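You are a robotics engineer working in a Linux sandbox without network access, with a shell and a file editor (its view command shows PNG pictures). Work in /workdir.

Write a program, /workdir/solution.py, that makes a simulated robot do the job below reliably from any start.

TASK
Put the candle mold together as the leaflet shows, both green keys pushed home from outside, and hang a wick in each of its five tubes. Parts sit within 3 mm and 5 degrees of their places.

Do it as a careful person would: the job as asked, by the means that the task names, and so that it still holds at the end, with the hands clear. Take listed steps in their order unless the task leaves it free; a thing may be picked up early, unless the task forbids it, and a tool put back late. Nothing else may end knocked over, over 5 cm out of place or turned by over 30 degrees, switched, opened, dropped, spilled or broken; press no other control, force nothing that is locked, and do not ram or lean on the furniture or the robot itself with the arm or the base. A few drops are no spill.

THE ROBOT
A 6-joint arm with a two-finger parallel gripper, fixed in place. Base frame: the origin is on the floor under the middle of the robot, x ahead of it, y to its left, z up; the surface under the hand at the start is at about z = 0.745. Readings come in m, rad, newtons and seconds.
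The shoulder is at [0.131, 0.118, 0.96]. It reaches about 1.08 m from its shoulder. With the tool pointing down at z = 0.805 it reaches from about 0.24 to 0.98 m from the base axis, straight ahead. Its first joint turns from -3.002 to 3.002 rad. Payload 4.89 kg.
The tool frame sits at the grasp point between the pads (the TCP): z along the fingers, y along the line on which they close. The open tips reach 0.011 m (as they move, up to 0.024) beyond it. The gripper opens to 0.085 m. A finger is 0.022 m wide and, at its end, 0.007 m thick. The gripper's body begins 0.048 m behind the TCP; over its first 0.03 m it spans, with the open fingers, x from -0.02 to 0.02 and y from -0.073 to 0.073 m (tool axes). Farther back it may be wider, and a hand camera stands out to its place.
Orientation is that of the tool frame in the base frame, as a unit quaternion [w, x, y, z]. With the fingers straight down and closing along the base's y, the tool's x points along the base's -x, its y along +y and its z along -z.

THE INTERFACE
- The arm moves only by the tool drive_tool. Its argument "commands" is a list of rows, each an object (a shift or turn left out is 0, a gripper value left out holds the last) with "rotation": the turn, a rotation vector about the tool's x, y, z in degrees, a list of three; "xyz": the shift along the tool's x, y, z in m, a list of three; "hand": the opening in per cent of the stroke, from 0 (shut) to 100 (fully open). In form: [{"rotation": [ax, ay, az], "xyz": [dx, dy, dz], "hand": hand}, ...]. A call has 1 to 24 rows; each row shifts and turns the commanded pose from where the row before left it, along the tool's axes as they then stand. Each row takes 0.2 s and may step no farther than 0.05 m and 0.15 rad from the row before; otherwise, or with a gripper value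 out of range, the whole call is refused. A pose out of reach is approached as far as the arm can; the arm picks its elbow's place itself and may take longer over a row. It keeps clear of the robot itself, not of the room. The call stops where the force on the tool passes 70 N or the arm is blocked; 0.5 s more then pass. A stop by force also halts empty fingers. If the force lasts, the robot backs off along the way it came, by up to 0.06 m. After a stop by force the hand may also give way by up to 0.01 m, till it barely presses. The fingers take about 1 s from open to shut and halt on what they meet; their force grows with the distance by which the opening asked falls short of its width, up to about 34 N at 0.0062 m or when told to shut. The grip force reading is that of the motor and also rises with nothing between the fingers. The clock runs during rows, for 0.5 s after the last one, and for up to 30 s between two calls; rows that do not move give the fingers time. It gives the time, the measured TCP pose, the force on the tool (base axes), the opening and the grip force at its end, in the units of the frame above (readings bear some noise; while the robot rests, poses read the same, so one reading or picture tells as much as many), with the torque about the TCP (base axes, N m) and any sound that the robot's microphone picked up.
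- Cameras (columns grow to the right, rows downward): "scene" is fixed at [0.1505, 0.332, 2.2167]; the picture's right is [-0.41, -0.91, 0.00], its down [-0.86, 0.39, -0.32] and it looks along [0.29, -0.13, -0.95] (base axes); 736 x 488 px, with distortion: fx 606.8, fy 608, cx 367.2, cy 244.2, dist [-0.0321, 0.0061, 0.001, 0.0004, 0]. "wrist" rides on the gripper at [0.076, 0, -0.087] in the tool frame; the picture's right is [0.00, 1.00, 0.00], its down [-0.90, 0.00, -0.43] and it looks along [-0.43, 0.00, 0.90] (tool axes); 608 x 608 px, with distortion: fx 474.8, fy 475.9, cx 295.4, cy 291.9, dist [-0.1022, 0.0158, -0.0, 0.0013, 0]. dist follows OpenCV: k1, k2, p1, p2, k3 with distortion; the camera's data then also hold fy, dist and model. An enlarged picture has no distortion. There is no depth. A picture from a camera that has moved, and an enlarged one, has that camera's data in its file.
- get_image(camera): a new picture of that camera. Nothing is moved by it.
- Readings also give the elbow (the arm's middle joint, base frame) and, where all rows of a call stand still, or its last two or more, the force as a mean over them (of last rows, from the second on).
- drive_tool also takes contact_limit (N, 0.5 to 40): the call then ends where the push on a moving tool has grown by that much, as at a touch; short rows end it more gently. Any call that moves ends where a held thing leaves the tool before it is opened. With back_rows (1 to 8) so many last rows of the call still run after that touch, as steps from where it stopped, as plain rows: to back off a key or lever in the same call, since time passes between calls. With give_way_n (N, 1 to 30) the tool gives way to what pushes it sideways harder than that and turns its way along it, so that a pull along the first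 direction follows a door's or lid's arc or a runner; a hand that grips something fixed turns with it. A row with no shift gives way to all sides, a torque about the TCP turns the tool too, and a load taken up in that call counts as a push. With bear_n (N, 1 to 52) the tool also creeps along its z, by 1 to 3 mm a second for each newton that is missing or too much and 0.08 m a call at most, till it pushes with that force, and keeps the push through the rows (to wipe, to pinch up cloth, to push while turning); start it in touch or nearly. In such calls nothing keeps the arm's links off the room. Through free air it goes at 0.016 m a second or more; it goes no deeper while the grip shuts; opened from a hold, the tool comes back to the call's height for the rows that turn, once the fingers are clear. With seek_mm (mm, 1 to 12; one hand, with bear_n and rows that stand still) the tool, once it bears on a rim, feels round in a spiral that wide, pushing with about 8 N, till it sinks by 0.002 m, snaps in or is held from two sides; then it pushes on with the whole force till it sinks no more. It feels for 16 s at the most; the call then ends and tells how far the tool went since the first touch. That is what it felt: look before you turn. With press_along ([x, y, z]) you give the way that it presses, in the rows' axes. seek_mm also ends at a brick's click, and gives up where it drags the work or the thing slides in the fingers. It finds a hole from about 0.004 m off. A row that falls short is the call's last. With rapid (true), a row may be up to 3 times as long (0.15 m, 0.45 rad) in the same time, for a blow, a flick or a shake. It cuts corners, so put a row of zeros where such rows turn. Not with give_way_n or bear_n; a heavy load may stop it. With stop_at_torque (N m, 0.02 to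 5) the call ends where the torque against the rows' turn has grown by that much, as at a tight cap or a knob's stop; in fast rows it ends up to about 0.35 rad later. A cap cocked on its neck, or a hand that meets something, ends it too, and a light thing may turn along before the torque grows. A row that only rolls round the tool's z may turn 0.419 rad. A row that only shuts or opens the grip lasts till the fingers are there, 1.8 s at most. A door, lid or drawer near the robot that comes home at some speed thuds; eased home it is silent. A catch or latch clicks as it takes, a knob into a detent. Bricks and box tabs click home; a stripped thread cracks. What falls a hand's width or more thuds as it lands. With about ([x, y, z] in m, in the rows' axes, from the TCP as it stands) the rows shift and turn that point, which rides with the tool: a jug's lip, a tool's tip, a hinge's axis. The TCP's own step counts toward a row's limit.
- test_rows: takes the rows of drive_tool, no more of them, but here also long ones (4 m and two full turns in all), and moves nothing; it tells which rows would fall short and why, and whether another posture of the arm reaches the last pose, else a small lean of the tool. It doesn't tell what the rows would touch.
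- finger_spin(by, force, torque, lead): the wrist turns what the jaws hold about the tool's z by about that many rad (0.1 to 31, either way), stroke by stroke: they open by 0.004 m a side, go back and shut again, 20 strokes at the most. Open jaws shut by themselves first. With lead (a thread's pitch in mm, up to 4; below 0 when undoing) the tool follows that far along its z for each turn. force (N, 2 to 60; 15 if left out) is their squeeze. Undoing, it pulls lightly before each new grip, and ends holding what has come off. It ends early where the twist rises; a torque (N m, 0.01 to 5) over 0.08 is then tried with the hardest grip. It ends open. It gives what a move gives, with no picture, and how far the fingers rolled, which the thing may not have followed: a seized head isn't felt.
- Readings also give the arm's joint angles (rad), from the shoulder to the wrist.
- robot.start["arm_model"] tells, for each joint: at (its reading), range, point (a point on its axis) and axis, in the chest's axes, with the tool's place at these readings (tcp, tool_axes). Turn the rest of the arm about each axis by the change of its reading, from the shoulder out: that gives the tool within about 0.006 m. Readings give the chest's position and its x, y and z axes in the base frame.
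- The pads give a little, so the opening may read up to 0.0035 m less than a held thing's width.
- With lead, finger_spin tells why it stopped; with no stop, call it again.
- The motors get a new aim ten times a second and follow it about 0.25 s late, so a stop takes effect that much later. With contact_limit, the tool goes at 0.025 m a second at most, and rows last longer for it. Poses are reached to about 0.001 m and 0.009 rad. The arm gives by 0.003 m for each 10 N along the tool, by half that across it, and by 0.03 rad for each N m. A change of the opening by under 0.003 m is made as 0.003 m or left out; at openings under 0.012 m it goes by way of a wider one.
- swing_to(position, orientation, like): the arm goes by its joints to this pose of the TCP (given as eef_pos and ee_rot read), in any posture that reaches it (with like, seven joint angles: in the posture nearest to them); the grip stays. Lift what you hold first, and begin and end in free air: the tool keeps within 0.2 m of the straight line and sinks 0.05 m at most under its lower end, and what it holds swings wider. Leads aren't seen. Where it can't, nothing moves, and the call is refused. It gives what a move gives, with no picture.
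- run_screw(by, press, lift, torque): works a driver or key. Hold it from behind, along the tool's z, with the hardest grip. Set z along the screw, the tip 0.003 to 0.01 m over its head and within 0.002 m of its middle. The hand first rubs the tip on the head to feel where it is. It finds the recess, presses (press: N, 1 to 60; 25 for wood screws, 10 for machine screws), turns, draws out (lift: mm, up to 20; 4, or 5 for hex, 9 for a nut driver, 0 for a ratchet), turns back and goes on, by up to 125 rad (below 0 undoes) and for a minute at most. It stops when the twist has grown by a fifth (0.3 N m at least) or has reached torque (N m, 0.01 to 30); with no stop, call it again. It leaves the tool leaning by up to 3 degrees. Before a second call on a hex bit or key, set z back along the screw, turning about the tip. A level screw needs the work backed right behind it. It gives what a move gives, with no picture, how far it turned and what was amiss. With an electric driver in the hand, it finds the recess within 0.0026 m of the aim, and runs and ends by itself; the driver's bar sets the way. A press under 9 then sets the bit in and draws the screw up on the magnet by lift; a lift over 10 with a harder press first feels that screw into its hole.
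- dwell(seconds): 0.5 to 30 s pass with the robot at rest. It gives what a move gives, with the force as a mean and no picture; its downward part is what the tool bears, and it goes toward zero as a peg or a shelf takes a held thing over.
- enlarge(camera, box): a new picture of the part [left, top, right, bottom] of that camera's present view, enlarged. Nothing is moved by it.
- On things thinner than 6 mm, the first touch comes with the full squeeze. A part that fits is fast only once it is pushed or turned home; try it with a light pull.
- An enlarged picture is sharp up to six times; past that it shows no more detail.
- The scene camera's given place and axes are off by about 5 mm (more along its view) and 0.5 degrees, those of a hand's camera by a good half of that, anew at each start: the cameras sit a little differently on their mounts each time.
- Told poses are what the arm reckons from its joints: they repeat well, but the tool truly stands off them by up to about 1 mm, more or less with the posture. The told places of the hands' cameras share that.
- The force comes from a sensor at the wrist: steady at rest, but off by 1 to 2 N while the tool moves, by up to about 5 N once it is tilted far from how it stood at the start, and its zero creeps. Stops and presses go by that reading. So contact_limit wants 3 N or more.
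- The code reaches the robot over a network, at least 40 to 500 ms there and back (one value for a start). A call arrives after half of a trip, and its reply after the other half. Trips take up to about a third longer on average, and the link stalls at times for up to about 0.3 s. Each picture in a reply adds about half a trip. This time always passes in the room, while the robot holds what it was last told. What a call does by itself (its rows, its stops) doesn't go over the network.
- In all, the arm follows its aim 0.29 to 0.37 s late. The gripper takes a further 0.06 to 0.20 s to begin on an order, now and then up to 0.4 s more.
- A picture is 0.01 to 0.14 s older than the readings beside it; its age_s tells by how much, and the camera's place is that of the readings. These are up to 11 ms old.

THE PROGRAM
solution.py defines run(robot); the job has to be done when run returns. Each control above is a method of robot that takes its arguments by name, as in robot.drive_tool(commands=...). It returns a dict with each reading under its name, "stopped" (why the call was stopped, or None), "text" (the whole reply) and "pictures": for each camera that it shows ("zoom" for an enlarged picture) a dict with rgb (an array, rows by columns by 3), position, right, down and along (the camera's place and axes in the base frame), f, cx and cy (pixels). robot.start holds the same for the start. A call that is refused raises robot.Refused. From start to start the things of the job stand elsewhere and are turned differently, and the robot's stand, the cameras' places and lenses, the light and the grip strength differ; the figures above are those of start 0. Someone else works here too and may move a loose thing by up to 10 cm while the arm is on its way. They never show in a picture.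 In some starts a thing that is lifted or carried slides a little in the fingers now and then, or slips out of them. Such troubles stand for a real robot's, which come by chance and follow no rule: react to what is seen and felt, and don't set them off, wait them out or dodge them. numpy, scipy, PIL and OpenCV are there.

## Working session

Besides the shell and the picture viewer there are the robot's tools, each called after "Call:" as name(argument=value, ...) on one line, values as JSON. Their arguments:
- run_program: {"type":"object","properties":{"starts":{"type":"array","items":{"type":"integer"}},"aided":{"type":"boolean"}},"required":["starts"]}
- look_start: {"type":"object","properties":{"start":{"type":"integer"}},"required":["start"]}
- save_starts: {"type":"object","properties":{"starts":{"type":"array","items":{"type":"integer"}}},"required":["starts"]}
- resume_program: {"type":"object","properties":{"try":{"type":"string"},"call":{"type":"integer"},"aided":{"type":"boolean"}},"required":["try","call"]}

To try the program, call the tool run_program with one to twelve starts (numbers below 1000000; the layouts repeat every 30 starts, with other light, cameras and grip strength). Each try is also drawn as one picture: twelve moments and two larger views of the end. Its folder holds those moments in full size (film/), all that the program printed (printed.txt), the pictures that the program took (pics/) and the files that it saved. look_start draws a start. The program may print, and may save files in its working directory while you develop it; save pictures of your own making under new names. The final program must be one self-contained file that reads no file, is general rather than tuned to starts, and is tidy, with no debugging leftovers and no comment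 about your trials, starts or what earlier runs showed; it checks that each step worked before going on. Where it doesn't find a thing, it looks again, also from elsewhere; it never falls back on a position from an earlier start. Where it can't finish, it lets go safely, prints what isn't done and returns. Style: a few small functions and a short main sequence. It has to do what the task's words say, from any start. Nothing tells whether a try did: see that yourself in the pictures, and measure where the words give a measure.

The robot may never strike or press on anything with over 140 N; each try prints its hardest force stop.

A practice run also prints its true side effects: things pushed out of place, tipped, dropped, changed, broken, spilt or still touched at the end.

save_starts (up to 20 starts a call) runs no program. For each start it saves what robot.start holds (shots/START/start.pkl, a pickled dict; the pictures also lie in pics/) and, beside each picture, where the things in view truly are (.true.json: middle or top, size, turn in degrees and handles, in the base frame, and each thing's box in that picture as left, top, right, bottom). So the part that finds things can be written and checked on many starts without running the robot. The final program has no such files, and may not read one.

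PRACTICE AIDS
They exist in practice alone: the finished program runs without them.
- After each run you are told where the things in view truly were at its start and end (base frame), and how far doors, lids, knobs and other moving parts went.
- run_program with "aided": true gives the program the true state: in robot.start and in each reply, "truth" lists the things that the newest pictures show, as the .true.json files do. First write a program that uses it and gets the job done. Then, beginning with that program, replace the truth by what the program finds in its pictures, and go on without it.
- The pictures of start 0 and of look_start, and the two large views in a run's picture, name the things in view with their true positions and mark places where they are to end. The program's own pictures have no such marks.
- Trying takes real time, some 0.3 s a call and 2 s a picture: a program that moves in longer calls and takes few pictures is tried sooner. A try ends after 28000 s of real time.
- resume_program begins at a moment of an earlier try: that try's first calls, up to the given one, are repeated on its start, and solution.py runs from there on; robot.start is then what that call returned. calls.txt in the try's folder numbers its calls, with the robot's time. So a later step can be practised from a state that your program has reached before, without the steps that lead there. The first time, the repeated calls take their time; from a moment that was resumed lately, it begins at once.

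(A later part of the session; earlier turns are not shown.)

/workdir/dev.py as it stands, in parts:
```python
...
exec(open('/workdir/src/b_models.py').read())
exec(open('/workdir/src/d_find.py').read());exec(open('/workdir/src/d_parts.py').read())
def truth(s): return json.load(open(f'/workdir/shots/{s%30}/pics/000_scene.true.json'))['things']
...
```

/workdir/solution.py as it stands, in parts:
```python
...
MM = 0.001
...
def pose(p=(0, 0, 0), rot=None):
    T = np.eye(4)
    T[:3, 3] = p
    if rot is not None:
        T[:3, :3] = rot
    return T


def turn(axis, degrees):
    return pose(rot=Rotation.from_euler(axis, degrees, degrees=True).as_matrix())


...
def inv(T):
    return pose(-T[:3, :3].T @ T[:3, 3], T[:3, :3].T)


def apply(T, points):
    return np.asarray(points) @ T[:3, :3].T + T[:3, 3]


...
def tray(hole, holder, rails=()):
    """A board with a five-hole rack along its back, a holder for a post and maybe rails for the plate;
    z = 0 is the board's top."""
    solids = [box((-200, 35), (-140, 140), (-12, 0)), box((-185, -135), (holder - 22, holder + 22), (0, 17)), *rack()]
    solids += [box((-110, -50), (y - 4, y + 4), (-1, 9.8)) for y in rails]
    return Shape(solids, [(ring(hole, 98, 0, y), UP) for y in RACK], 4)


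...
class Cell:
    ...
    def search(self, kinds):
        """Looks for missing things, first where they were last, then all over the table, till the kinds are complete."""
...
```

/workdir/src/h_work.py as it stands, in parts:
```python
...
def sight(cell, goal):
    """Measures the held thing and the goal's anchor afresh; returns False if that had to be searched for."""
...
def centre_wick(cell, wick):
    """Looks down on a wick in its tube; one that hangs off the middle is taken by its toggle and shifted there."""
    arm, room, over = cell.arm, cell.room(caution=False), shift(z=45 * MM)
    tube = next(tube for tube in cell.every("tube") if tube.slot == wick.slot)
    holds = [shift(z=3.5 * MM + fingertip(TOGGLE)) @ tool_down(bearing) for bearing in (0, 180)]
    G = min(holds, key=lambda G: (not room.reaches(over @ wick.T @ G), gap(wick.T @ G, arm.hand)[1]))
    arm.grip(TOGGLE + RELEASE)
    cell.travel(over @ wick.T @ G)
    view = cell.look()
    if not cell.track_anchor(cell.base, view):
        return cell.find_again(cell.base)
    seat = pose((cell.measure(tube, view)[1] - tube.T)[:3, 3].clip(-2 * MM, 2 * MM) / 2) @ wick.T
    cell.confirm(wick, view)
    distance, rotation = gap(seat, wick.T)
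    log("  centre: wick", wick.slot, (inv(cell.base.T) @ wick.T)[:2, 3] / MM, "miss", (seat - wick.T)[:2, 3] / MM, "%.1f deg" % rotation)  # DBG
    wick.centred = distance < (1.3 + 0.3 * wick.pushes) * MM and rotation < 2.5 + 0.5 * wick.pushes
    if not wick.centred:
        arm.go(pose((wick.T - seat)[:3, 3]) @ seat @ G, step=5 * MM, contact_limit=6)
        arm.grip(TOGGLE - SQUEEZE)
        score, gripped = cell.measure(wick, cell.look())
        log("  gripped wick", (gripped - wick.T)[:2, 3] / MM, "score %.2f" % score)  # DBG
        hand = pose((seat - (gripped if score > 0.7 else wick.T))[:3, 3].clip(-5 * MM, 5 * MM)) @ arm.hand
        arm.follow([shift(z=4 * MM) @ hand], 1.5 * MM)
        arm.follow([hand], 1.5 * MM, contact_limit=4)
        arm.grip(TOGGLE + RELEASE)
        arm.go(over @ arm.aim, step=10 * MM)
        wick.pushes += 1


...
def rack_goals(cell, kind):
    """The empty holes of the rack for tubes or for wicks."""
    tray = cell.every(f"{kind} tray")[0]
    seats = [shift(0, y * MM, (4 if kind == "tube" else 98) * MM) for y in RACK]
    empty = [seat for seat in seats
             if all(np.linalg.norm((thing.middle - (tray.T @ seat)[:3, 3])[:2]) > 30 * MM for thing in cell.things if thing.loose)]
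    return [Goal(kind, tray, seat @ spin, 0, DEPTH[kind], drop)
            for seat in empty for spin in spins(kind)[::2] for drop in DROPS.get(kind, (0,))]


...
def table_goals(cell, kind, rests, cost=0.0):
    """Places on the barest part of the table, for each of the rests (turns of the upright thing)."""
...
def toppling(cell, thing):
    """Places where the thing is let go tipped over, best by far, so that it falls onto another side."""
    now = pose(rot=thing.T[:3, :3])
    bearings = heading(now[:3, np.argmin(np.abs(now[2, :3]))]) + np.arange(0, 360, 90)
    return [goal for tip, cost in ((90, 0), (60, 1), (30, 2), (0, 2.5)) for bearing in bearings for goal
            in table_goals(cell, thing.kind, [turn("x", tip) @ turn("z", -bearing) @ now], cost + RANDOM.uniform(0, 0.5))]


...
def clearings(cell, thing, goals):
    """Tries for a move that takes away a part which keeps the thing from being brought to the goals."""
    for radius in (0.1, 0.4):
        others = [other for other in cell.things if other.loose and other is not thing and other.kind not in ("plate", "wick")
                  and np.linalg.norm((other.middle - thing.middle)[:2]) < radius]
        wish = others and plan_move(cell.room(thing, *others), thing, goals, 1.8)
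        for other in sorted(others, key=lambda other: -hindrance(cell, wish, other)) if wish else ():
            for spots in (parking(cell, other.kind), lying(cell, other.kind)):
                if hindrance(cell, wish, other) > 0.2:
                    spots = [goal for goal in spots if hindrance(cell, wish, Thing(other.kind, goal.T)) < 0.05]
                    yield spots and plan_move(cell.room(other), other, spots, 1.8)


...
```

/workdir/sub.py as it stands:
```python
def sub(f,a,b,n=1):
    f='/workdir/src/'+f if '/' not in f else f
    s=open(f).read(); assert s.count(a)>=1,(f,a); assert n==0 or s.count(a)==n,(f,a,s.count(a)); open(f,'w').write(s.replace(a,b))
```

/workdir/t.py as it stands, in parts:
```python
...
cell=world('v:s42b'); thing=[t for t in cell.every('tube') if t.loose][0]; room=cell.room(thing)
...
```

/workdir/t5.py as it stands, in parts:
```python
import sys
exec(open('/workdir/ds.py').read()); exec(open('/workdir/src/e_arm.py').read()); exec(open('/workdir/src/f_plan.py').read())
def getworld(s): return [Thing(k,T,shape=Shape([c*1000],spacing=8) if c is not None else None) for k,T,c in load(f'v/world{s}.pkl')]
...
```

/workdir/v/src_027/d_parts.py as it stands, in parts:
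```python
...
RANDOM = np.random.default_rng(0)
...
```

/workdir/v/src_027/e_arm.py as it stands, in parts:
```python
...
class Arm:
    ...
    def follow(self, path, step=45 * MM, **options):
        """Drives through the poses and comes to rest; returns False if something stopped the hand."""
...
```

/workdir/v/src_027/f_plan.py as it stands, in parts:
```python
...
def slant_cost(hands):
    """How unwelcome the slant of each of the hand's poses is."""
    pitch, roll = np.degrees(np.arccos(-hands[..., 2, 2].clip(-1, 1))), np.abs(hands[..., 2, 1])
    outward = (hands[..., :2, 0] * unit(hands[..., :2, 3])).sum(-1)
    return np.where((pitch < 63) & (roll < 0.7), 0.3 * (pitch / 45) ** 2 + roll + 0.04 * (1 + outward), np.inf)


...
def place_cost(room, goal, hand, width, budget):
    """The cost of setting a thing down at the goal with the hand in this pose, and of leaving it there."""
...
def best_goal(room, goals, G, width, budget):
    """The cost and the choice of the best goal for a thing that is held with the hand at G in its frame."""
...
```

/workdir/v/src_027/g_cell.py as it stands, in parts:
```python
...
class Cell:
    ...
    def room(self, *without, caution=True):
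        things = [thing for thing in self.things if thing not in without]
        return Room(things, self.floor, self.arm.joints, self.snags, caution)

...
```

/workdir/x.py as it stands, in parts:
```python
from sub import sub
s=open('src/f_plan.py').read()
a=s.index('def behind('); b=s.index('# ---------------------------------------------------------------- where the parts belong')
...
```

```bash
cd /workdir; python3 - <<'E'
from sub import sub
sub('h_work.py','distance < (1.3 + 0.3 * wick.pushes) * MM','distance < (1 + 0.4 * wick.pushes) * MM')
E
./build.sh final
python3 - <<'E'
import ast,re,collections,builtins
src=open('/workdir/solution.py').read(); t=ast.parse(src)
loads=collections.Counter(n.id for n in ast.walk(t) if isinstance(n,ast.Name) and isinstance(n.ctx,ast.Load))
attrs=collections.Counter(n.attr for n in ast.walk(t) if isinstance(n,ast.Attribute) and isinstance(n.ctx,ast.Load))
defined=set()
for n in ast.walk(t):
    if isinstance(n,(ast.FunctionDef,ast.ClassDef)):
        defined.add(n.name)
        if not loads[n.name] and not attrs[n.name] and not n.name.startswith('__'): print('unused def',n.name)
    if isinstance(n,(ast.Import,ast.ImportFrom)):
        for a in n.names:
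            defined.add(a.name)
            if not loads[a.name]: print('unused import',a.name)
    if isinstance(n,ast.Name) and isinstance(n.ctx,ast.Store): defined.add(n.id)
    if isinstance(n,ast.arg): defined.add(n.arg)
    if isinstance(n,ast.ExceptHandler) and n.name: defined.add(n.name)
    if isinstance(n,ast.Attribute) and isinstance(n.ctx,ast.Store) and not attrs[n.attr]: print('unused attr',n.attr)
    if isinstance(n,ast.FunctionDef):
        L={m.id for m in ast.walk(n) if isinstance(m,ast.Name) and isinstance(m.ctx,ast.Load)}
        S={m.id for m in ast.walk(n) if isinstance(m,ast.Name) and isinstance(m.ctx,ast.Store)}|{a.arg for a in n.args.args}
        if S-L-{'_','self'}: print('unused local',n.name,S-L-{'_','self'})
for n in t.body:
    if isinstance(n,ast.Assign):
        for m in ast.walk(n.targets[0]):
            if isinstance(m,ast.Name) and not loads[m.id]: print('unused global',m.id)
print('undefined',[k for k in loads if k not in defined and not hasattr(builtins,k)])
L=src.split('\n'); print(len(L),'lines; >120:',sum(len(l)>120 for l in L),'max',max(map(len,L)))
for i,l in enumerate(L):
    if len(l)>120: print(i+1,len(l),l.strip()[:150])
print([l for l in L if re.search(r'DBG|log\(\"|dump\(|open\(|pickle|truth|print\(',l)])
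E
```

```text
unused import numpy
unused def run
undefined ['np']
2174 lines; >120: 13 max 131
544 123 RESTS = {"cup": ((0, 40, 90, 180), ()), "key": ((0, 45, 90, 180, 270, 315), (25, -25, -90)), "post": ((0, 90, 180), (90,)),
917 130 leeway = [*(q - self.limits[:, 0] - 0.04), *(self.limits[:, 1] - q - 0.04), q[2] - 0.24, abs(np.sin(q[4])) - 0.33]
1345 121 costs = slant_cost(hands) + np.add.outer((0, 0.3, 0.3), np.repeat(2 * MM / np.array(depths), len(turns))).ravel()
1542 122 """A view of the target from about the given side (degrees off the robot's), in a list; empty if there is none."""
1571 126 views = [view for aside, swing, slant in ((1, 0, 10), (-1, 0, 10), (0, -85, 10), (0, 0, 42), (0, 85, 10), (0, 160, 5))
1612 121 """Looks for missing things, first where they were last, then all over the table, till the kinds are complete."""
1831 121 arm.follow([*cell.way_back, pose(0.85 * goal.entry) @ seat, pose(2 * MM * inward) @ seat], 1.5 * MM, contact_limit=7)
1857 121 return sight(cell, goal) and place_cost(cell.room(caution=False), goal, goal.T @ inv(cell.held.T), cell.width, 6) < 6
1864 125 choices = (best_goal(cell.room(caution=caution), goals, inv(thing.T), cell.width, 6)[1] for caution in (True, False))
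1983 131 if all(np.linalg.norm((thing.middle - (tray.T @ seat)[:3, 3])[:2]) > 30 * MM for thing in cell.things if thing.loose)]
2017 122 in table_goals(cell, thing.kind, [turn("x", tip) @ turn("z", -bearing) @ now], cost + RANDOM.uniform(0, 0.5))]
2036 126 others = [other for other in cell.things if other.loose and other is not thing and other.kind not in ("plate", "wick")
2063 124 loose = [thing for thing in loose if (np.abs(apply(inv(cell.base.T), thing.middle)) < (0.135, 0.045, 1)).all()] or loose
['            print(f"Setback: {trouble}.")', '    print("Not done: " + ", ".join(undone) if undone else "The mold is together and all five wicks hang in it.")', '        print(f"Giving up: {trouble}.")']
```

```bash
cd /workdir; export OMP_NUM_THREADS=1 OPENBLAS_NUM_THREADS=1; python3 - <<'E'
from sub import sub
sub('d_parts.py','''RESTS = {"cup": ((0, 40, 90, 180), ()), "key": ((0, 45, 90, 180, 270, 315), (25, -25, -90)), "post": ((0, 90, 180), (90,)),
         "wick": ((0, 95), (100,)), "tube": ((88.5,), ())}''','''RESTS = {"cup": ((0, 40, 90, 180), ()), "key": ((0, 45, 90, 180, 270, 315), (25, -25, -90)),
         "post": ((0, 90, 180), (90,)), "wick": ((0, 95), (100,)), "tube": ((88.5,), ())}''')
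sub('e_arm.py','''                leeway = [*(q - self.limits[:, 0] - 0.04), *(self.limits[:, 1] - q - 0.04), q[2] - 0.24, abs(np.sin(q[4])) - 0.33]
                return q if min(leeway) > margin else None
''','''                leeway = np.minimum(q - self.limits[:, 0], self.limits[:, 1] - q).min()
                return q if min(leeway - 0.04, q[2] - 0.24, abs(np.sin(q[4])) - 0.33) > margin else None
''')
sub('f_plan.py','''        costs = slant_cost(hands) + np.add.outer((0, 0.3, 0.3), np.repeat(2 * MM / np.array(depths), len(turns))).ravel()
''','''        shallowness = np.repeat(2 * MM / np.array(depths), len(turns))
        costs = slant_cost(hands) + np.add.outer((0, 0.3, 0.3), shallowness).ravel()
''')
sub('g_cell.py','''A view of the target from about the given side (degrees off the robot's), in a list; empty if there is none.''','''A list with one view of the target from about the given side (degrees off the robot's), or with none.''')
sub('g_cell.py','''        views = [view for aside, swing, slant in ((1, 0, 10), (-1, 0, 10), (0, -85, 10), (0, 0, 42), (0, 85, 10), (0, 160, 5))
''','''        stations = ((1, 0, 10), (-1, 0, 10), (0, -85, 10), (0, 0, 42), (0, 85, 10), (0, 160, 5))
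        views = [view for aside, swing, slant in stations
''')
sub('g_cell.py','''Looks for missing things, first where they were last, then all over the table, till the kinds are complete.''','''Looks for missing things where they were last, then all over the table, till the kinds are complete.''')
sub('h_work.py','''    arm.follow([*cell.way_back, pose(0.85 * goal.entry) @ seat, pose(2 * MM * inward) @ seat], 1.5 * MM, contact_limit=7)
''','''    way = [*cell.way_back, pose(0.85 * goal.entry) @ seat, pose(2 * MM * inward) @ seat]
    arm.follow(way, 1.5 * MM, contact_limit=7)
''')
sub('h_work.py','''    return sight(cell, goal) and place_cost(cell.room(caution=False), goal, goal.T @ inv(cell.held.T), cell.width, 6) < 6
''','''    return (sight(cell, goal)
            and place_cost(cell.room(caution=False), goal, goal.T @ inv(cell.held.T), cell.width, 6) < 6)
''')
sub('h_work.py','''        choices = (best_goal(cell.room(caution=caution), goals, inv(thing.T), cell.width, 6)[1] for caution in (True, False))
        goal = next(filter(None, choices), None)
''','''        rooms = (cell.room(caution=caution) for caution in (True, False))
        goal = next(filter(None, (best_goal(room, goals, inv(thing.T), cell.width, 6)[1] for room in rooms)), None)
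''')
sub('h_work.py','''    empty = [seat for seat in seats
             if all(np.linalg.norm((thing.middle - (tray.T @ seat)[:3, 3])[:2]) > 30 * MM for thing in cell.things if thing.loose)]
''','''    loose = [thing for thing in cell.things if thing.loose]
    empty = [seat for seat in seats
             if all(np.linalg.norm((thing.middle - (tray.T @ seat)[:3, 3])[:2]) > 30 * MM for thing in loose)]
''')
sub('h_work.py','''    return [goal for tip, cost in ((90, 0), (60, 1), (30, 2), (0, 2.5)) for bearing in bearings for goal
            in table_goals(cell, thing.kind, [turn("x", tip) @ turn("z", -bearing) @ now], cost + RANDOM.uniform(0, 0.5))]
''','''    tipped = [(turn("x", tip) @ turn("z", -bearing) @ now, cost + RANDOM.uniform(0, 0.5))
              for tip, cost in ((90, 0), (60, 1), (30, 2), (0, 2.5)) for bearing in bearings]
    return [goal for rest, cost in tipped for goal in table_goals(cell, thing.kind, [rest], cost)]
''')
sub('h_work.py','''    for radius in (0.1, 0.4):
        others = [other for other in cell.things if other.loose and other is not thing and other.kind not in ("plate", "wick")
                  and np.linalg.norm((other.middle - thing.middle)[:2]) < radius]
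''','''    movable = [other for other in cell.things if other.loose and other.kind not in ("plate", "wick")]
    for radius in (0.1, 0.4):
        others = [other for other in movable
                  if other is not thing and np.linalg.norm((other.middle - thing.middle)[:2]) < radius]
''')
sub('h_work.py','''    loose = [thing for thing in loose if (np.abs(apply(inv(cell.base.T), thing.middle)) < (0.135, 0.045, 1)).all()] or loose
''','''    on_mold = [thing for thing in loose if (np.abs(apply(inv(cell.base.T), thing.middle)) < (0.135, 0.045, 1)).all()]
    loose = on_mold or loose
''')
E
./build.sh final; awk 'length>120' solution.py | wc -l; grep -n -A3 "^$" solution.py | awk 'BEGIN{b=0} /^[0-9]+:$/{b++; if(b>2) print "3 blanks at",$0; next} {b=0}' | head; tail -5 solution.py | cat -A | tail -5
(timeout 500 python3 t6.py 1 2 12 > v/o1.txt 2>&1 & timeout 500 python3 t6.py 024_start60:s373 13 > v/o2.txt 2>&1; wait); cat v/o1.txt v/o2.txt
```

```text
0
    except (Trouble, robot.Refused) as trouble:$
        print(f"Giving up: {trouble}.")$
        with contextlib.suppress(Trouble, robot.Refused):$
            free_hand(cell)$
    report(cell)$
1 151s: cup 0.2, cup 0.4, cup 0.1, cup 0.1, cup 0.1, post -0.0, post~>lie 1.1, post~ 1.1 s30, plate 1.4, key>stand 0.3 (29s), key 0.3, key~>lie 1.6 (53s), key~>stand 1.4 s45 (36s), key 0.3, tube 0.1, tube 0.1, tube 0.1, tube 0.3, tube 0.4, wick 0.2, wick 0.2, wick 0.2, wick 0.3, wick 0.1
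2 24s: cup 0.1, cup 0.1, cup 0.1, cup 0.4, cup~ 0.4 s27, post -0.0, post 0.0, plate 1.4 w2, key 0.3, key 0.4, tube 0.1, tube 0.3, tube 0.3, tube 0.1, tube~ 1.5 s29 w3, wick 0.1, wick 0.1, wick 0.1, wick 0.0, wick 0.1
12 132s: cup 0.2, cup 0.1, cup 0.1, cup 0.2, cup~ 0.4 s31, post 0.0, post -0.0, plate 1.7 w2 (20s), key 0.3, key~>lie 1.4 (37s), key~>stand 1.4 s45 (18s), key 0.3, tube 0.3, tube 0.1, tube 0.1, tube 0.1, tube~ 1.6 s29 w3 (38s), wick 0.3, wick 0.2, wick 0.3, wick 0.2, wick 0.7
024_start60:s373 222s: PUSH tube [ 18. -18.] s60 (187s), tube~>lie 1.3 w3 (33s), tube~ 1.1 s44, wick 0.1, wick 0.1, wick 0.1, wick 0.1, wick 0.1
13 131s: cup 0.4, cup 0.4, cup 0.1, cup 0.4, tube>rack 0.3 (11s), cup 0.4, post -0.0, post~ 0.8 s30, plate 1.4, key>stand 0.6 (34s), key 0.3, key>stand 0.1 (28s), key 0.3, tube 0.1, tube 0.3, tube 0.1, tube 0.3, tube~ 1.7 s44 w2 (35s), wick 0.2, wick 0.1, wick 0.2, wick 0.1, wick 0.2
```

```bash
cd /workdir; rm -rf v/src_029; cp -r src v/src_029; cp solution.py v/final_029.py; grep -c DBG solution.py; md5sum solution.py
```

```text
0
f9b22f13d550a3f711778a96d33f242b  solution.py
```

Call:
run_program(starts=[107,108,109,110,111,112,113,114,115,116,117,118])

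```text
start 107: the program ran to its end; ended at 1159 s after 532 calls; force stops 0; side effects: none; picture: runs/029_start107/film.png
truly, at the start (base frame, m): soapstone mold base middle [0.587, 0.102, 0.754], turned 36.0 degrees; rubber tip cup middle [0.552, 0.454, 0.765], turned 138.0 degrees; tin candle tube middle [0.565, 0.317, 0.81], turned 168.0 degrees; waxed wick middle [0.712, -0.078, 0.82], turned 4.0 degrees; rubber tip cup middle [0.633, 0.441, 0.765], turned -142.0 degrees; tin candle tube middle [0.72, 0.47, 0.814], turned -90.0 degrees; waxed wick middle [0.715, -0.128, 0.82], turned 4.0 degrees; rubber tip cup middle [0.504, 0.435, 0.753], turned 125.0 degrees; tin candle tube middle [0.663, 0.515, 0.81], turned -51.0 degrees; waxed wick middle [0.718, -0.178, 0.82], turned 4.0 degrees; rubber tip cup middle [0.615, 0.381, 0.765], turned 128.0 degrees; tin candle tube middle [0.667, 0.325, 0.81], turned 40.0 degrees; waxed wick middle [0.722, -0.228, 0.82], turned 4.0 degrees; rubber tip cup middle [0.614, 0.32, 0.765], turned -27.0 degrees; tin candle tube middle [0.72, 0.32, 0.814], turned -90.0 degrees; waxed wick middle [0.725, -0.278, 0.82], turned 4.0 degrees
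truly, at the end (base frame, m): soapstone mold base middle [0.587, 0.102, 0.754], turned 36.0 degrees; tin candle tube middle [0.529, 0.058, 0.812], turned 141.0 degrees; waxed wick middle [0.646, 0.143, 0.83], turned -54.0 degrees; tin candle tube middle [0.557, 0.08, 0.812], turned -119.0 degrees; waxed wick middle [0.529, 0.059, 0.83], turned -54.0 degrees; tin candle tube middle [0.588, 0.102, 0.812], turned -81.0 degrees; waxed wick middle [0.557, 0.08, 0.83], turned -54.0 degrees; tin candle tube middle [0.617, 0.122, 0.812], turned 27.0 degrees; waxed wick middle [0.616, 0.122, 0.83], turned -54.0 degrees; tin candle tube middle [0.645, 0.144, 0.812], turned -107.0 degrees; waxed wick middle [0.588, 0.101, 0.83], turned -54.0 degrees; walnut post middle [0.674, 0.165, 0.814], turned 36.0 degrees; green wooden key middle [0.675, 0.166, 0.863], turned 36.0 degrees; walnut post middle [0.499, 0.038, 0.814], turned -144.0 degrees; green wooden key middle [0.498, 0.037, 0.863], turned -144.0 degrees; oak top plank middle [0.587, 0.102, 0.848], turned 36.0 degrees
Setback: a post is not where it was.
The mold is together and all five wicks hang in it.

start 108: the program ran to its end; ended at 1248 s after 574 calls; force stops 0; side effects: none; picture: runs/029_start108/film.png
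truly, at the start (base frame, m): soapstone mold base middle [0.669, 0.066, 0.754], turned -78.0 degrees; rubber tip cup middle [0.557, 0.462, 0.753], turned 105.0 degrees; tin candle tube middle [0.77, 0.47, 0.814], turned -90.0 degrees; waxed wick middle [0.795, -0.166, 0.82], turned -7.0 degrees; rubber tip cup middle [0.696, 0.446, 0.765], turned -86.0 degrees; tin candle tube middle [0.637, 0.483, 0.81], turned -137.0 degrees; waxed wick middle [0.789, -0.216, 0.82], turned -7.0 degrees; rubber tip cup middle [0.69, 0.37, 0.765], turned -90.0 degrees; tin candle tube middle [0.593, 0.242, 0.81], turned -22.0 degrees; waxed wick middle [0.783, -0.266, 0.82], turned -7.0 degrees; rubber tip cup middle [0.646, 0.361, 0.765], turned -66.0 degrees; tin candle tube middle [0.77, 0.32, 0.814], turned -90.0 degrees; waxed wick middle [0.778, -0.315, 0.82], turned -7.0 degrees; rubber tip cup middle [0.713, 0.312, 0.765], turned -106.0 degrees; tin candle tube middle [0.719, 0.262, 0.81], turned 40.0 degrees; waxed wick middle [0.772, -0.365, 0.82], turned -7.0 degrees
truly, at the end (base frame, m): soapstone mold base middle [0.669, 0.066, 0.754], turned -78.0 degrees; tin candle tube middle [0.654, 0.135, 0.812], turned -176.0 degrees; waxed wick middle [0.668, 0.065, 0.83], turned 12.0 degrees; tin candle tube middle [0.676, 0.03, 0.812], turned 145.0 degrees; waxed wick middle [0.654, 0.136, 0.83], turned 12.0 degrees; tin candle tube middle [0.668, 0.064, 0.812], turned -93.0 degrees; waxed wick middle [0.675, 0.03, 0.83], turned 12.0 degrees; tin candle tube middle [0.683, -0.006, 0.812], turned -161.0 degrees; waxed wick middle [0.683, -0.004, 0.83], turned 12.0 degrees; tin candle tube middle [0.661, 0.1, 0.812], turned -25.0 degrees; waxed wick middle [0.661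, 0.1, 0.83], turned 12.0 degrees; walnut post middle [0.692, -0.04, 0.814], turned -78.0 degrees; green wooden key middle [0.691, -0.042, 0.863], turned -78.0 degrees; walnut post middle [0.646, 0.171, 0.814], turned -78.0 degrees; green wooden key middle [0.645, 0.173, 0.863], turned 102.0 degrees; oak top plank middle [0.669, 0.066, 0.848], turned -78.0 degrees
Setback: the hand was stopped: stopped in row 17: the held thing left the tool; the commanded pose is now the measured one.
The mold is together and all five wicks hang in it.

start 109: the program ran to its end; ended at 1184 s after 558 calls; force stops 0; side effects: none; picture: runs/029_start109/film.png
truly, at the start (base frame, m): soapstone mold base middle [0.717, 0.006, 0.754], turned -25.0 degrees; rubber tip cup middle [0.714, 0.273, 0.765], turned -144.0 degrees; tin candle tube middle [0.777, 0.317, 0.81], turned 180.0 degrees; waxed wick middle [0.82, -0.211, 0.82], turned -3.0 degrees; rubber tip cup middle [0.74, 0.37, 0.765], turned -90.0 degrees; tin candle tube middle [0.82, 0.37, 0.814], turned -90.0 degrees; waxed wick middle [0.817, -0.261, 0.82], turned -3.0 degrees; rubber tip cup middle [0.583, 0.27, 0.753], turned 17.0 degrees; tin candle tube middle [0.657, 0.25, 0.81], turned -66.0 degrees; waxed wick middle [0.814, -0.311, 0.82], turned -3.0 degrees; rubber tip cup middle [0.605, 0.315, 0.753], turned 12.0 degrees; tin candle tube middle [0.82, 0.27, 0.814], turned -90.0 degrees; waxed wick middle [0.811, -0.361, 0.82], turned -3.0 degrees; rubber tip cup middle [0.762, 0.224, 0.765], turned 166.0 degrees; tin candle tube middle [0.82, 0.22, 0.814], turned -90.0 degrees; waxed wick middle [0.809, -0.411, 0.82], turned -3.0 degrees
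truly, at the end (base frame, m): soapstone mold base middle [0.717, 0.006, 0.754], turned -25.0 degrees; tin candle tube middle [0.718, 0.007, 0.812], turned -175.0 degrees; waxed wick middle [0.718, 0.007, 0.83], turned 65.0 degrees; tin candle tube middle [0.686, 0.021, 0.812], turned -107.0 degrees; waxed wick middle [0.685, 0.022, 0.83], turned 65.0 degrees; tin candle tube middle [0.784, -0.025, 0.812], turned -89.0 degrees; waxed wick middle [0.75, -0.01, 0.83], turned 65.0 degrees; tin candle tube middle [0.751, -0.01, 0.812], turned -139.0 degrees; waxed wick middle [0.784, -0.024, 0.83], turned 65.0 degrees; tin candle tube middle [0.654, 0.037, 0.812], turned -98.0 degrees; waxed wick middle [0.653, 0.037, 0.83], turned 65.0 degrees; walnut post middle [0.62, 0.052, 0.814], turned 155.0 degrees; green wooden key middle [0.817, -0.04, 0.863], turned -25.0 degrees; walnut post middle [0.815, -0.04, 0.814], turned -25.0 degrees; green wooden key middle [0.618, 0.053, 0.863], turned 155.0 degrees; oak top plank middle [0.718, 0.006, 0.848], turned -25.0 degrees
The mold is together and all five wicks hang in it.

start 110: the program ran to its end; ended at 1170 s after 510 calls; force stops 0; side effects: none; picture: runs/029_start110/film.png
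truly, at the start (base frame, m): soapstone mold base middle [0.696, 0.152, 0.754], turned -41.0 degrees; rubber tip cup middle [0.75, 0.412, 0.765], turned -176.0 degrees; tin candle tube middle [0.82, 0.57, 0.814], turned -90.0 degrees; waxed wick middle [0.862, -0.061, 0.82], turned -6.0 degrees; rubber tip cup middle [0.753, 0.479, 0.765], turned 25.0 degrees; tin candle tube middle [0.82, 0.52, 0.814], turned -90.0 degrees; waxed wick middle [0.857, -0.111, 0.82], turned -6.0 degrees; rubber tip cup middle [0.666, 0.512, 0.765], turned -8.0 degrees; tin candle tube middle [0.82, 0.47, 0.814], turned -90.0 degrees; waxed wick middle [0.851, -0.161, 0.82], turned -6.0 degrees; rubber tip cup middle [0.605, 0.503, 0.753], turned -164.0 degrees; tin candle tube middle [0.82, 0.42, 0.814], turned -90.0 degrees; waxed wick middle [0.846, -0.21, 0.82], turned -6.0 degrees; rubber tip cup middle [0.627, 0.37, 0.765], turned 94.0 degrees; tin candle tube middle [0.82, 0.37, 0.814], turned -90.0 degrees; waxed wick middle [0.84, -0.26, 0.82], turned -6.0 degrees
truly, at the end (base frame, m): soapstone mold base middle [0.696, 0.152, 0.754], turned -41.0 degrees; tin candle tube middle [0.668, 0.175, 0.812], turned 162.0 degrees; waxed wick middle [0.697, 0.152, 0.83], turned 49.0 degrees; tin candle tube middle [0.643, 0.198, 0.812], turned -146.0 degrees; waxed wick middle [0.643, 0.199, 0.83], turned 49.0 degrees; tin candle tube middle [0.697, 0.153, 0.812], turned 165.0 degrees; waxed wick middle [0.669, 0.175, 0.83], turned 49.0 degrees; tin candle tube middle [0.723, 0.129, 0.812], turned 178.0 degrees; waxed wick middle [0.751, 0.104, 0.83], turned 49.0 degrees; tin candle tube middle [0.75, 0.103, 0.812], turned -159.0 degrees; waxed wick middle [0.724, 0.129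, 0.83], turned 49.0 degrees; walnut post middle [0.778, 0.081, 0.814], turned -41.0 degrees; green wooden key middle [0.614, 0.224, 0.863], turned 139.0 degrees; walnut post middle [0.615, 0.223, 0.814], turned -41.0 degrees; green wooden key middle [0.778, 0.08, 0.863], turned -41.0 degrees; oak top plank middle [0.696, 0.152, 0.848], turned 139.0 degrees
The mold is together and all five wicks hang in it.

start 111: the program ran to its end; ended at 1176 s after 560 calls; force stops 0; side effects: none; picture: runs/029_start111/film.png
truly, at the start (base frame, m): soapstone mold base middle [0.62, 0.007, 0.754], turned -22.0 degrees; rubber tip cup middle [0.49, 0.344, 0.753], turned 106.0 degrees; tin candle tube middle [0.72, 0.42, 0.814], turned -90.0 degrees; waxed wick middle [0.714, -0.195, 0.82], turned 2.0 degrees; rubber tip cup middle [0.626, 0.419, 0.765], turned -25.0 degrees; tin candle tube middle [0.72, 0.37, 0.814], turned -90.0 degrees; waxed wick middle [0.715, -0.245, 0.82], turned 2.0 degrees; rubber tip cup middle [0.598, 0.316, 0.765], turned 3.0 degrees; tin candle tube middle [0.72, 0.32, 0.814], turned -90.0 degrees; waxed wick middle [0.717, -0.295, 0.82], turned 2.0 degrees; rubber tip cup middle [0.502, 0.283, 0.753], turned 67.0 degrees; tin candle tube middle [0.663, 0.268, 0.81], turned 167.0 degrees; waxed wick middle [0.718, -0.345, 0.82], turned 2.0 degrees; rubber tip cup middle [0.615, 0.196, 0.765], turned -67.0 degrees; tin candle tube middle [0.562, 0.212, 0.81], turned -36.0 degrees; waxed wick middle [0.72, -0.395, 0.82], turned 2.0 degrees
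truly, at the end (base frame, m): soapstone mold base middle [0.62, 0.007, 0.754], turned -22.0 degrees; tin candle tube middle [0.554, 0.035, 0.812], turned -106.0 degrees; waxed wick middle [0.654, -0.005, 0.83], turned 68.0 degrees; tin candle tube middle [0.588, 0.02, 0.812], turned -151.0 degrees; waxed wick middle [0.62, 0.008, 0.83], turned 68.0 degrees; tin candle tube middle [0.621, 0.007, 0.812], turned -151.0 degrees; waxed wick middle [0.687, -0.019, 0.83], turned 68.0 degrees; tin candle tube middle [0.654, -0.006, 0.812], turned 143.0 degrees; waxed wick middle [0.554, 0.035, 0.83], turned 68.0 degrees; tin candle tube middle [0.688, -0.02, 0.812], turned -67.0 degrees; waxed wick middle [0.586, 0.021, 0.83], turned 68.0 degrees; walnut post middle [0.72, -0.033, 0.814], turned 158.0 degrees; green wooden key middle [0.722, -0.035, 0.863], turned -22.0 degrees; walnut post middle [0.52, 0.048, 0.814], turned -22.0 degrees; green wooden key middle [0.519, 0.049, 0.863], turned 158.0 degrees; oak top plank middle [0.621, 0.007, 0.848], turned -22.0 degrees
Setback: a key is not where it was.
The mold is together and all five wicks hang in it.

start 112: the program ran to its end; ended at 1129 s after 533 calls; force stops 0; side effects: none; picture: runs/029_start112/film.png
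truly, at the start (base frame, m): soapstone mold base middle [0.725, -0.014, 0.754], turned 15.0 degrees; rubber tip cup middle [0.716, 0.419, 0.765], turned 149.0 degrees; tin candle tube middle [0.78, 0.377, 0.81], turned -176.0 degrees; waxed wick middle [0.806, -0.171, 0.82], turned 5.0 degrees; rubber tip cup middle [0.74, 0.37, 0.765], turned -90.0 degrees; tin candle tube middle [0.761, 0.259, 0.81], turned 177.0 degrees; waxed wick middle [0.811, -0.221, 0.82], turned 5.0 degrees; rubber tip cup middle [0.691, 0.32, 0.765], turned 47.0 degrees; tin candle tube middle [0.82, 0.32, 0.814], turned -90.0 degrees; waxed wick middle [0.815, -0.271, 0.82], turned 5.0 degrees; rubber tip cup middle [0.577, 0.396, 0.753], turned -167.0 degrees; tin candle tube middle [0.82, 0.27, 0.814], turned -90.0 degrees; waxed wick middle [0.82, -0.321, 0.82], turned 5.0 degrees; rubber tip cup middle [0.766, 0.302, 0.765], turned -179.0 degrees; tin candle tube middle [0.656, 0.229, 0.81], turned 73.0 degrees; waxed wick middle [0.824, -0.37, 0.82], turned 5.0 degrees
truly, at the end (base frame, m): soapstone mold base middle [0.725, -0.014, 0.754], turned 15.0 degrees; tin candle tube middle [0.692, -0.024, 0.812], turned -174.0 degrees; waxed wick middle [0.761, -0.006, 0.83], turned -75.0 degrees; tin candle tube middle [0.795, 0.005, 0.812], turned 128.0 degrees; waxed wick middle [0.726, -0.014, 0.83], turned -75.0 degrees; tin candle tube middle [0.727, -0.014, 0.812], turned -112.0 degrees; waxed wick middle [0.795, 0.004, 0.83], turned -74.0 degrees; tin candle tube middle [0.761, -0.005, 0.812], turned -169.0 degrees; waxed wick middle [0.691, -0.025, 0.83], turned -75.0 degrees; tin candle tube middle [0.656, -0.034, 0.812], turned 56.0 degrees; waxed wick middle [0.656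, -0.035, 0.83], turned -75.0 degrees; walnut post middle [0.83, 0.014, 0.814], turned -165.0 degrees; green wooden key middle [0.62, -0.044, 0.863], turned -165.0 degrees; walnut post middle [0.622, -0.043, 0.814], turned -165.0 degrees; green wooden key middle [0.831, 0.014, 0.863], turned 15.0 degrees; oak top plank middle [0.726, -0.014, 0.848], turned 15.0 degrees
The mold is together and all five wicks hang in it.

start 113: the program ran to its end; ended at 1176 s after 577 calls; force stops 0; side effects: none; picture: runs/029_start113/film.png
truly, at the start (base frame, m): soapstone mold base middle [0.668, 0.072, 0.754], turned -27.0 degrees; rubber tip cup middle [0.69, 0.47, 0.765], turned -90.0 degrees; tin candle tube middle [0.647, 0.305, 0.81], turned -4.0 degrees; waxed wick middle [0.77, -0.1, 0.82], turned 3.0 degrees; rubber tip cup middle [0.69, 0.42, 0.765], turned -90.0 degrees; tin candle tube middle [0.77, 0.42, 0.814], turned -90.0 degrees; waxed wick middle [0.772, -0.15, 0.82], turned 3.0 degrees; rubber tip cup middle [0.623, 0.402, 0.765], turned -42.0 degrees; tin candle tube middle [0.77, 0.37, 0.814], turned -90.0 degrees; waxed wick middle [0.774, -0.199, 0.82], turned 3.0 degrees; rubber tip cup middle [0.544, 0.424, 0.753], turned -134.0 degrees; tin candle tube middle [0.59, 0.484, 0.81], turned 103.0 degrees; waxed wick middle [0.776, -0.249, 0.82], turned 3.0 degrees; rubber tip cup middle [0.621, 0.248, 0.765], turned -10.0 degrees; tin candle tube middle [0.673, 0.261, 0.81], turned 81.0 degrees; waxed wick middle [0.779, -0.299, 0.82], turned 3.0 degrees
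truly, at the end (base frame, m): soapstone mold base middle [0.668, 0.072, 0.754], turned -27.0 degrees; rubber tip cup middle [0.733, 0.039, 0.763], turned -106.0 degrees; tin candle tube middle [0.701, 0.056, 0.812], turned -20.0 degrees; waxed wick middle [0.669, 0.072, 0.83], turned 63.0 degrees; rubber tip cup middle [0.668, 0.072, 0.763], turned -82.0 degrees; tin candle tube middle [0.636, 0.088, 0.812], turned -109.0 degrees; waxed wick middle [0.7, 0.055, 0.83], turned 63.0 degrees; rubber tip cup middle [0.605, 0.104, 0.763], turned -105.0 degrees; tin candle tube middle [0.669, 0.071, 0.812], turned -155.0 degrees; waxed wick middle [0.636, 0.087, 0.83], turned 63.0 degrees; rubber tip cup middle [0.636, 0.088, 0.763], turned -106.0 degrees; tin candle tube middle [0.605, 0.104, 0.812], turned 70.0 degrees; waxed wick middle [0.604, 0.105, 0.83], turned 63.0 degrees; rubber tip cup middle [0.7, 0.055, 0.763], turned -33.0 degrees; tin candle tube middle [0.733, 0.039, 0.812], turned 116.0 degrees; waxed wick middle [0.733, 0.038, 0.83], turned 62.0 degrees
Setback: a cup is not where it was.
Setback: the hand was stopped: stopped in row 5: the held thing left the tool; the commanded pose is now the measured one.
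Setback: the hand was stopped: stopped in row 10: the held thing left the tool; the commanded pose is now the measured one.
The mold is together and all five wicks hang in it.

start 114: the program ran to its end; ended at 1298 s after 521 calls; force stops 0; side effects: none; picture: runs/029_start114/film.png
truly, at the start (base frame, m): soapstone mold base middle [0.686, 0.107, 0.754], turned 107.0 degrees; rubber tip cup middle [0.58, 0.361, 0.765], turned -44.0 degrees; tin candle tube middle [0.775, 0.522, 0.814], turned -89.0 degrees; waxed wick middle [0.77, -0.1, 0.82], turned 0.0 degrees; rubber tip cup middle [0.577, 0.485, 0.765], turned 165.0 degrees; tin candle tube middle [0.721, 0.314, 0.81], turned -136.0 degrees; waxed wick middle [0.77, -0.15, 0.82], turned 0.0 degrees; rubber tip cup middle [0.655, 0.519, 0.765], turned -25.0 degrees; tin candle tube middle [0.581, 0.528, 0.81], turned 179.0 degrees; waxed wick middle [0.77, -0.2, 0.82], turned 0.0 degrees; rubber tip cup middle [0.631, 0.383, 0.765], turned 144.0 degrees; tin candle tube middle [0.7, 0.522, 0.81], turned 104.0 degrees; waxed wick middle [0.77, -0.25, 0.82], turned 0.0 degrees; rubber tip cup middle [0.652, 0.307, 0.765], turned 58.0 degrees; tin candle tube middle [0.777, 0.322, 0.814], turned -89.0 degrees; waxed wick middle [0.77, -0.3, 0.82], turned 0.0 degrees
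truly, at the end (base frame, m): soapstone mold base middle [0.686, 0.107, 0.754], turned 107.0 degrees; tin candle tube middle [0.664, 0.177, 0.812], turned 178.0 degrees; waxed wick middle [0.697, 0.072, 0.83], turned 17.0 degrees; tin candle tube middle [0.687, 0.106, 0.812], turned 161.0 degrees; waxed wick middle [0.677, 0.141, 0.83], turned 17.0 degrees; tin candle tube middle [0.709, 0.038, 0.812], turned 90.0 degrees; waxed wick middle [0.665, 0.176, 0.83], turned 17.0 degrees; tin candle tube middle [0.698, 0.072, 0.812], turned 25.0 degrees; waxed wick middle [0.708, 0.038, 0.83], turned 17.0 degrees; tin candle tube middle [0.676, 0.141, 0.812], turned -155.0 degrees; waxed wick middle [0.687, 0.106, 0.83], turned 17.0 degrees; walnut post middle [0.718, 0.004, 0.814], turned 107.0 degrees; green wooden key middle [0.654, 0.211, 0.863], turned 107.0 degrees; walnut post middle [0.655, 0.21, 0.814], turned 107.0 degrees; green wooden key middle [0.718, 0.002, 0.863], turned -73.0 degrees; oak top plank middle [0.687, 0.106, 0.848], turned -73.0 degrees
Setback: the fingers did not close on the cup.
The mold is together and all five wicks hang in it.

start 115: the program ran to its end; ended at 1239 s after 578 calls; force stops 0; side effects: none; picture: runs/029_start115/film.png
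truly, at the start (base frame, m): soapstone mold base middle [0.653, 0.099, 0.754], turned -135.0 degrees; rubber tip cup middle [0.64, 0.52, 0.765], turned -90.0 degrees; tin candle tube middle [0.465, 0.472, 0.757], turned -75.0 degrees; waxed wick middle [0.739, -0.128, 0.82], turned -6.0 degrees; rubber tip cup middle [0.628, 0.476, 0.765], turned -173.0 degrees; tin candle tube middle [0.679, 0.471, 0.81], turned -48.0 degrees; waxed wick middle [0.734, -0.177, 0.82], turned -6.0 degrees; rubber tip cup middle [0.504, 0.411, 0.753], turned 3.0 degrees; tin candle tube middle [0.693, 0.422, 0.769], turned -100.0 degrees; waxed wick middle [0.728, -0.227, 0.82], turned -6.0 degrees; rubber tip cup middle [0.627, 0.362, 0.765], turned -66.0 degrees; tin candle tube middle [0.576, 0.338, 0.81], turned 166.0 degrees; waxed wick middle [0.723, -0.277, 0.82], turned -6.0 degrees; rubber tip cup middle [0.671, 0.294, 0.765], turned -44.0 degrees; tin candle tube middle [0.588, 0.533, 0.81], turned 144.0 degrees; waxed wick middle [0.718, -0.327, 0.82], turned -6.0 degrees
truly, at the end (base frame, m): soapstone mold base middle [0.653, 0.099, 0.754], turned -135.0 degrees; rubber tip cup middle [0.627, 0.074, 0.763], turned -68.0 degrees; tin candle tube middle [0.677, 0.125, 0.812], turned -142.0 degrees; waxed wick middle [0.627, 0.074, 0.83], turned -45.0 degrees; tin candle tube middle [0.653, 0.098, 0.812], turned -37.0 degrees; waxed wick middle [0.702, 0.151, 0.83], turned -45.0 degrees; rubber tip cup middle [0.603, 0.048, 0.763], turned -9.0 degrees; tin candle tube middle [0.703, 0.15, 0.812], turned -67.0 degrees; waxed wick middle [0.677, 0.126, 0.83], turned -45.0 degrees; rubber tip cup middle [0.653, 0.098, 0.763], turned -52.0 degrees; tin candle tube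 middle [0.601, 0.048, 0.812], turned 145.0 degrees; waxed wick middle [0.601, 0.049, 0.83], turned -45.0 degrees; rubber tip cup middle [0.678, 0.125, 0.763], turned -22.0 degrees; tin candle tube middle [0.627, 0.073, 0.812], turned 127.0 degrees; waxed wick middle [0.653, 0.099, 0.83], turned -45.0 degrees; walnut post middle [0.729, 0.175, 0.814], turned -135.0 degrees
Setback: the hand was stopped: stopped in row 18: the held thing left the tool; the commanded pose is now the measured one.
The mold is together and all five wicks hang in it.

start 116: the program ran to its end; ended at 1452 s after 584 calls; force stops 0; side effects: none; picture: runs/029_start116/film.png
truly, at the start (base frame, m): soapstone mold base middle [0.642, -0.121, 0.754], turned -32.0 degrees; rubber tip cup middle [0.581, 0.189, 0.765], turned -139.0 degrees; tin candle tube middle [0.66, 0.326, 0.81], turned -58.0 degrees; waxed wick middle [0.727, -0.297, 0.82], turned 0.0 degrees; rubber tip cup middle [0.633, 0.165, 0.765], turned -35.0 degrees; tin candle tube middle [0.62, 0.106, 0.81], turned -146.0 degrees; waxed wick middle [0.727, -0.347, 0.82], turned 0.0 degrees; rubber tip cup middle [0.517, 0.247, 0.765], turned 172.0 degrees; tin candle tube middle [0.717, 0.272, 0.814], turned -164.0 degrees; waxed wick middle [0.727, -0.397, 0.82], turned 0.0 degrees; rubber tip cup middle [0.465, 0.197, 0.753], turned -7.0 degrees; tin candle tube middle [0.718, 0.17, 0.814], turned -88.0 degrees; waxed wick middle [0.727, -0.447, 0.82], turned 0.0 degrees; rubber tip cup middle [0.526, 0.1, 0.765], turned 119.0 degrees; tin candle tube middle [0.672, 0.108, 0.81], turned 175.0 degrees; waxed wick middle [0.727, -0.497, 0.82], turned 0.0 degrees
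truly, at the end (base frame, m): soapstone mold base middle [0.642, -0.121, 0.754], turned -32.0 degrees; tin candle tube middle [0.613, -0.103, 0.812], turned -108.0 degrees; waxed wick middle [0.612, -0.103, 0.83], turned 58.0 degrees; tin candle tube middle [0.704, -0.16, 0.812], turned -174.0 degrees; waxed wick middle [0.673, -0.139, 0.83], turned 58.0 degrees; tin candle tube middle [0.643, -0.122, 0.812], turned 162.0 degrees; waxed wick middle [0.582, -0.082, 0.83], turned 58.0 degrees; tin candle tube middle [0.674, -0.14, 0.812], turned -115.0 degrees; waxed wick middle [0.703, -0.159, 0.83], turned 58.0 degrees; tin candle tube middle [0.582, -0.083, 0.812], turned 80.0 degrees; waxed wick middle [0.643, -0.121, 0.83], turned 58.0 degrees; walnut post middle [0.734, -0.178, 0.814], turned -32.0 degrees; green wooden key middle [0.736, -0.179, 0.863], turned -32.0 degrees; walnut post middle [0.551, -0.065, 0.814], turned -32.0 degrees; green wooden key middle [0.55, -0.063, 0.863], turned 148.0 degrees; oak top plank middle [0.643, -0.121, 0.848], turned -32.0 degrees
Setback: a cup is not where it was.
Setback: a tube is not where it was.
The mold is together and all five wicks hang in it.

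start 117: the program ran to its end; ended at 1255 s after 541 calls; force stops 0; side effects: none; picture: runs/029_start117/film.png
truly, at the start (base frame, m): soapstone mold base middle [0.438, 0.439, 0.754], turned 15.0 degrees; rubber tip cup middle [0.243, 0.75, 0.765], turned 69.0 degrees; tin candle tube middle [0.402, 0.635, 0.81], turned 107.0 degrees; waxed wick middle [0.71, 0.361, 0.82], turned 53.0 degrees; rubber tip cup middle [0.133, 0.591, 0.753], turned -103.0 degrees; tin candle tube middle [0.33, 0.625, 0.81], turned 73.0 degrees; waxed wick middle [0.75, 0.331, 0.82], turned 53.0 degrees; rubber tip cup middle [0.25, 0.658, 0.765], turned 82.0 degrees; tin candle tube middle [0.354, 0.735, 0.814], turned -45.0 degrees; waxed wick middle [0.79, 0.301, 0.82], turned 53.0 degrees; rubber tip cup middle [0.246, 0.542, 0.757], turned -47.0 degrees; tin candle tube middle [0.389, 0.7, 0.814], turned -45.0 degrees; waxed wick middle [0.83, 0.271, 0.82], turned 53.0 degrees; rubber tip cup middle [0.283, 0.508, 0.759], turned -91.0 degrees; tin candle tube middle [0.354, 0.562, 0.81], turned -69.0 degrees; waxed wick middle [0.87, 0.241, 0.82], turned 53.0 degrees
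truly, at the end (base frame, m): soapstone mold base middle [0.438, 0.439, 0.754], turned 15.0 degrees; tin candle tube middle [0.473, 0.448, 0.812], turned 106.0 degrees; waxed wick middle [0.473, 0.449, 0.83], turned 105.0 degrees; tin candle tube middle [0.403, 0.431, 0.812], turned 56.0 degrees; waxed wick middle [0.438, 0.441, 0.83], turned 105.0 degrees; tin candle tube middle [0.509, 0.458, 0.812], turned -68.0 degrees; waxed wick middle [0.508, 0.458, 0.83], turned 105.0 degrees; tin candle tube middle [0.439, 0.44, 0.812], turned -100.0 degrees; waxed wick middle [0.403, 0.432, 0.83], turned 105.0 degrees; tin candle tube middle [0.369, 0.422, 0.812], turned -81.0 degrees; waxed wick middle [0.369, 0.422, 0.83], turned 105.0 degrees; walnut post middle [0.543, 0.466, 0.814], turned 15.0 degrees; green wooden key middle [0.544, 0.467, 0.863], turned 15.0 degrees; walnut post middle [0.334, 0.412, 0.814], turned 15.0 degrees; green wooden key middle [0.333, 0.411, 0.863], turned -165.0 degrees; oak top plank middle [0.439, 0.439, 0.848], turned 15.0 degrees
The mold is together and all five wicks hang in it.

start 118: the program ran to its end; ended at 1132 s after 507 calls; force stops 0; side effects: none; picture: runs/029_start118/film.png
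truly, at the start (base frame, m): soapstone mold base middle [0.627, 0.066, 0.754], turned -112.0 degrees; rubber tip cup middle [0.658, 0.384, 0.765], turned 72.0 degrees; tin candle tube middle [0.72, 0.47, 0.814], turned -90.0 degrees; waxed wick middle [0.717, -0.141, 0.82], turned 1.0 degrees; rubber tip cup middle [0.555, 0.381, 0.765], turned -164.0 degrees; tin candle tube middle [0.72, 0.42, 0.814], turned -90.0 degrees; waxed wick middle [0.718, -0.191, 0.82], turned 1.0 degrees; rubber tip cup middle [0.606, 0.359, 0.765], turned 114.0 degrees; tin candle tube middle [0.699, 0.313, 0.769], turned -94.0 degrees; waxed wick middle [0.719, -0.241, 0.82], turned 1.0 degrees; rubber tip cup middle [0.56, 0.334, 0.765], turned 83.0 degrees; tin candle tube middle [0.595, 0.243, 0.81], turned 3.0 degrees; waxed wick middle [0.719, -0.291, 0.82], turned 1.0 degrees; rubber tip cup middle [0.568, 0.287, 0.765], turned 145.0 degrees; tin candle tube middle [0.72, 0.37, 0.814], turned -82.0 degrees; waxed wick middle [0.72, -0.341, 0.82], turned 1.0 degrees
truly, at the end (base frame, m): soapstone mold base middle [0.627, 0.066, 0.754], turned -112.0 degrees; rubber tip cup middle [0.655, 0.132, 0.763], turned 128.0 degrees; tin candle tube middle [0.641, 0.099, 0.812], turned -90.0 degrees; waxed wick middle [0.641, 0.1, 0.83], turned -22.0 degrees; rubber tip cup middle [0.6, -0.001, 0.763], turned 138.0 degrees; tin candle tube middle [0.627, 0.065, 0.812], turned -105.0 degrees; waxed wick middle [0.599, 0.0, 0.83], turned -22.0 degrees; rubber tip cup middle [0.641, 0.1, 0.763], turned 111.0 degrees; tin candle tube middle [0.654, 0.132, 0.812], turned -90.0 degrees; waxed wick middle [0.654, 0.133, 0.83], turned -22.0 degrees; rubber tip cup middle [0.614, 0.032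, 0.763], turned 66.0 degrees; tin candle tube middle [0.6, 0.0, 0.812], turned 16.0 degrees; waxed wick middle [0.627, 0.066, 0.83], turned -22.0 degrees; rubber tip cup middle [0.627, 0.066, 0.763], turned 84.0 degrees; tin candle tube middle [0.613, 0.033, 0.812], turned -101.0 degrees; waxed wick middle [0.612, 0.033, 0.83], turned -22.0 degrees
The mold is together and all five wicks hang in it.
```

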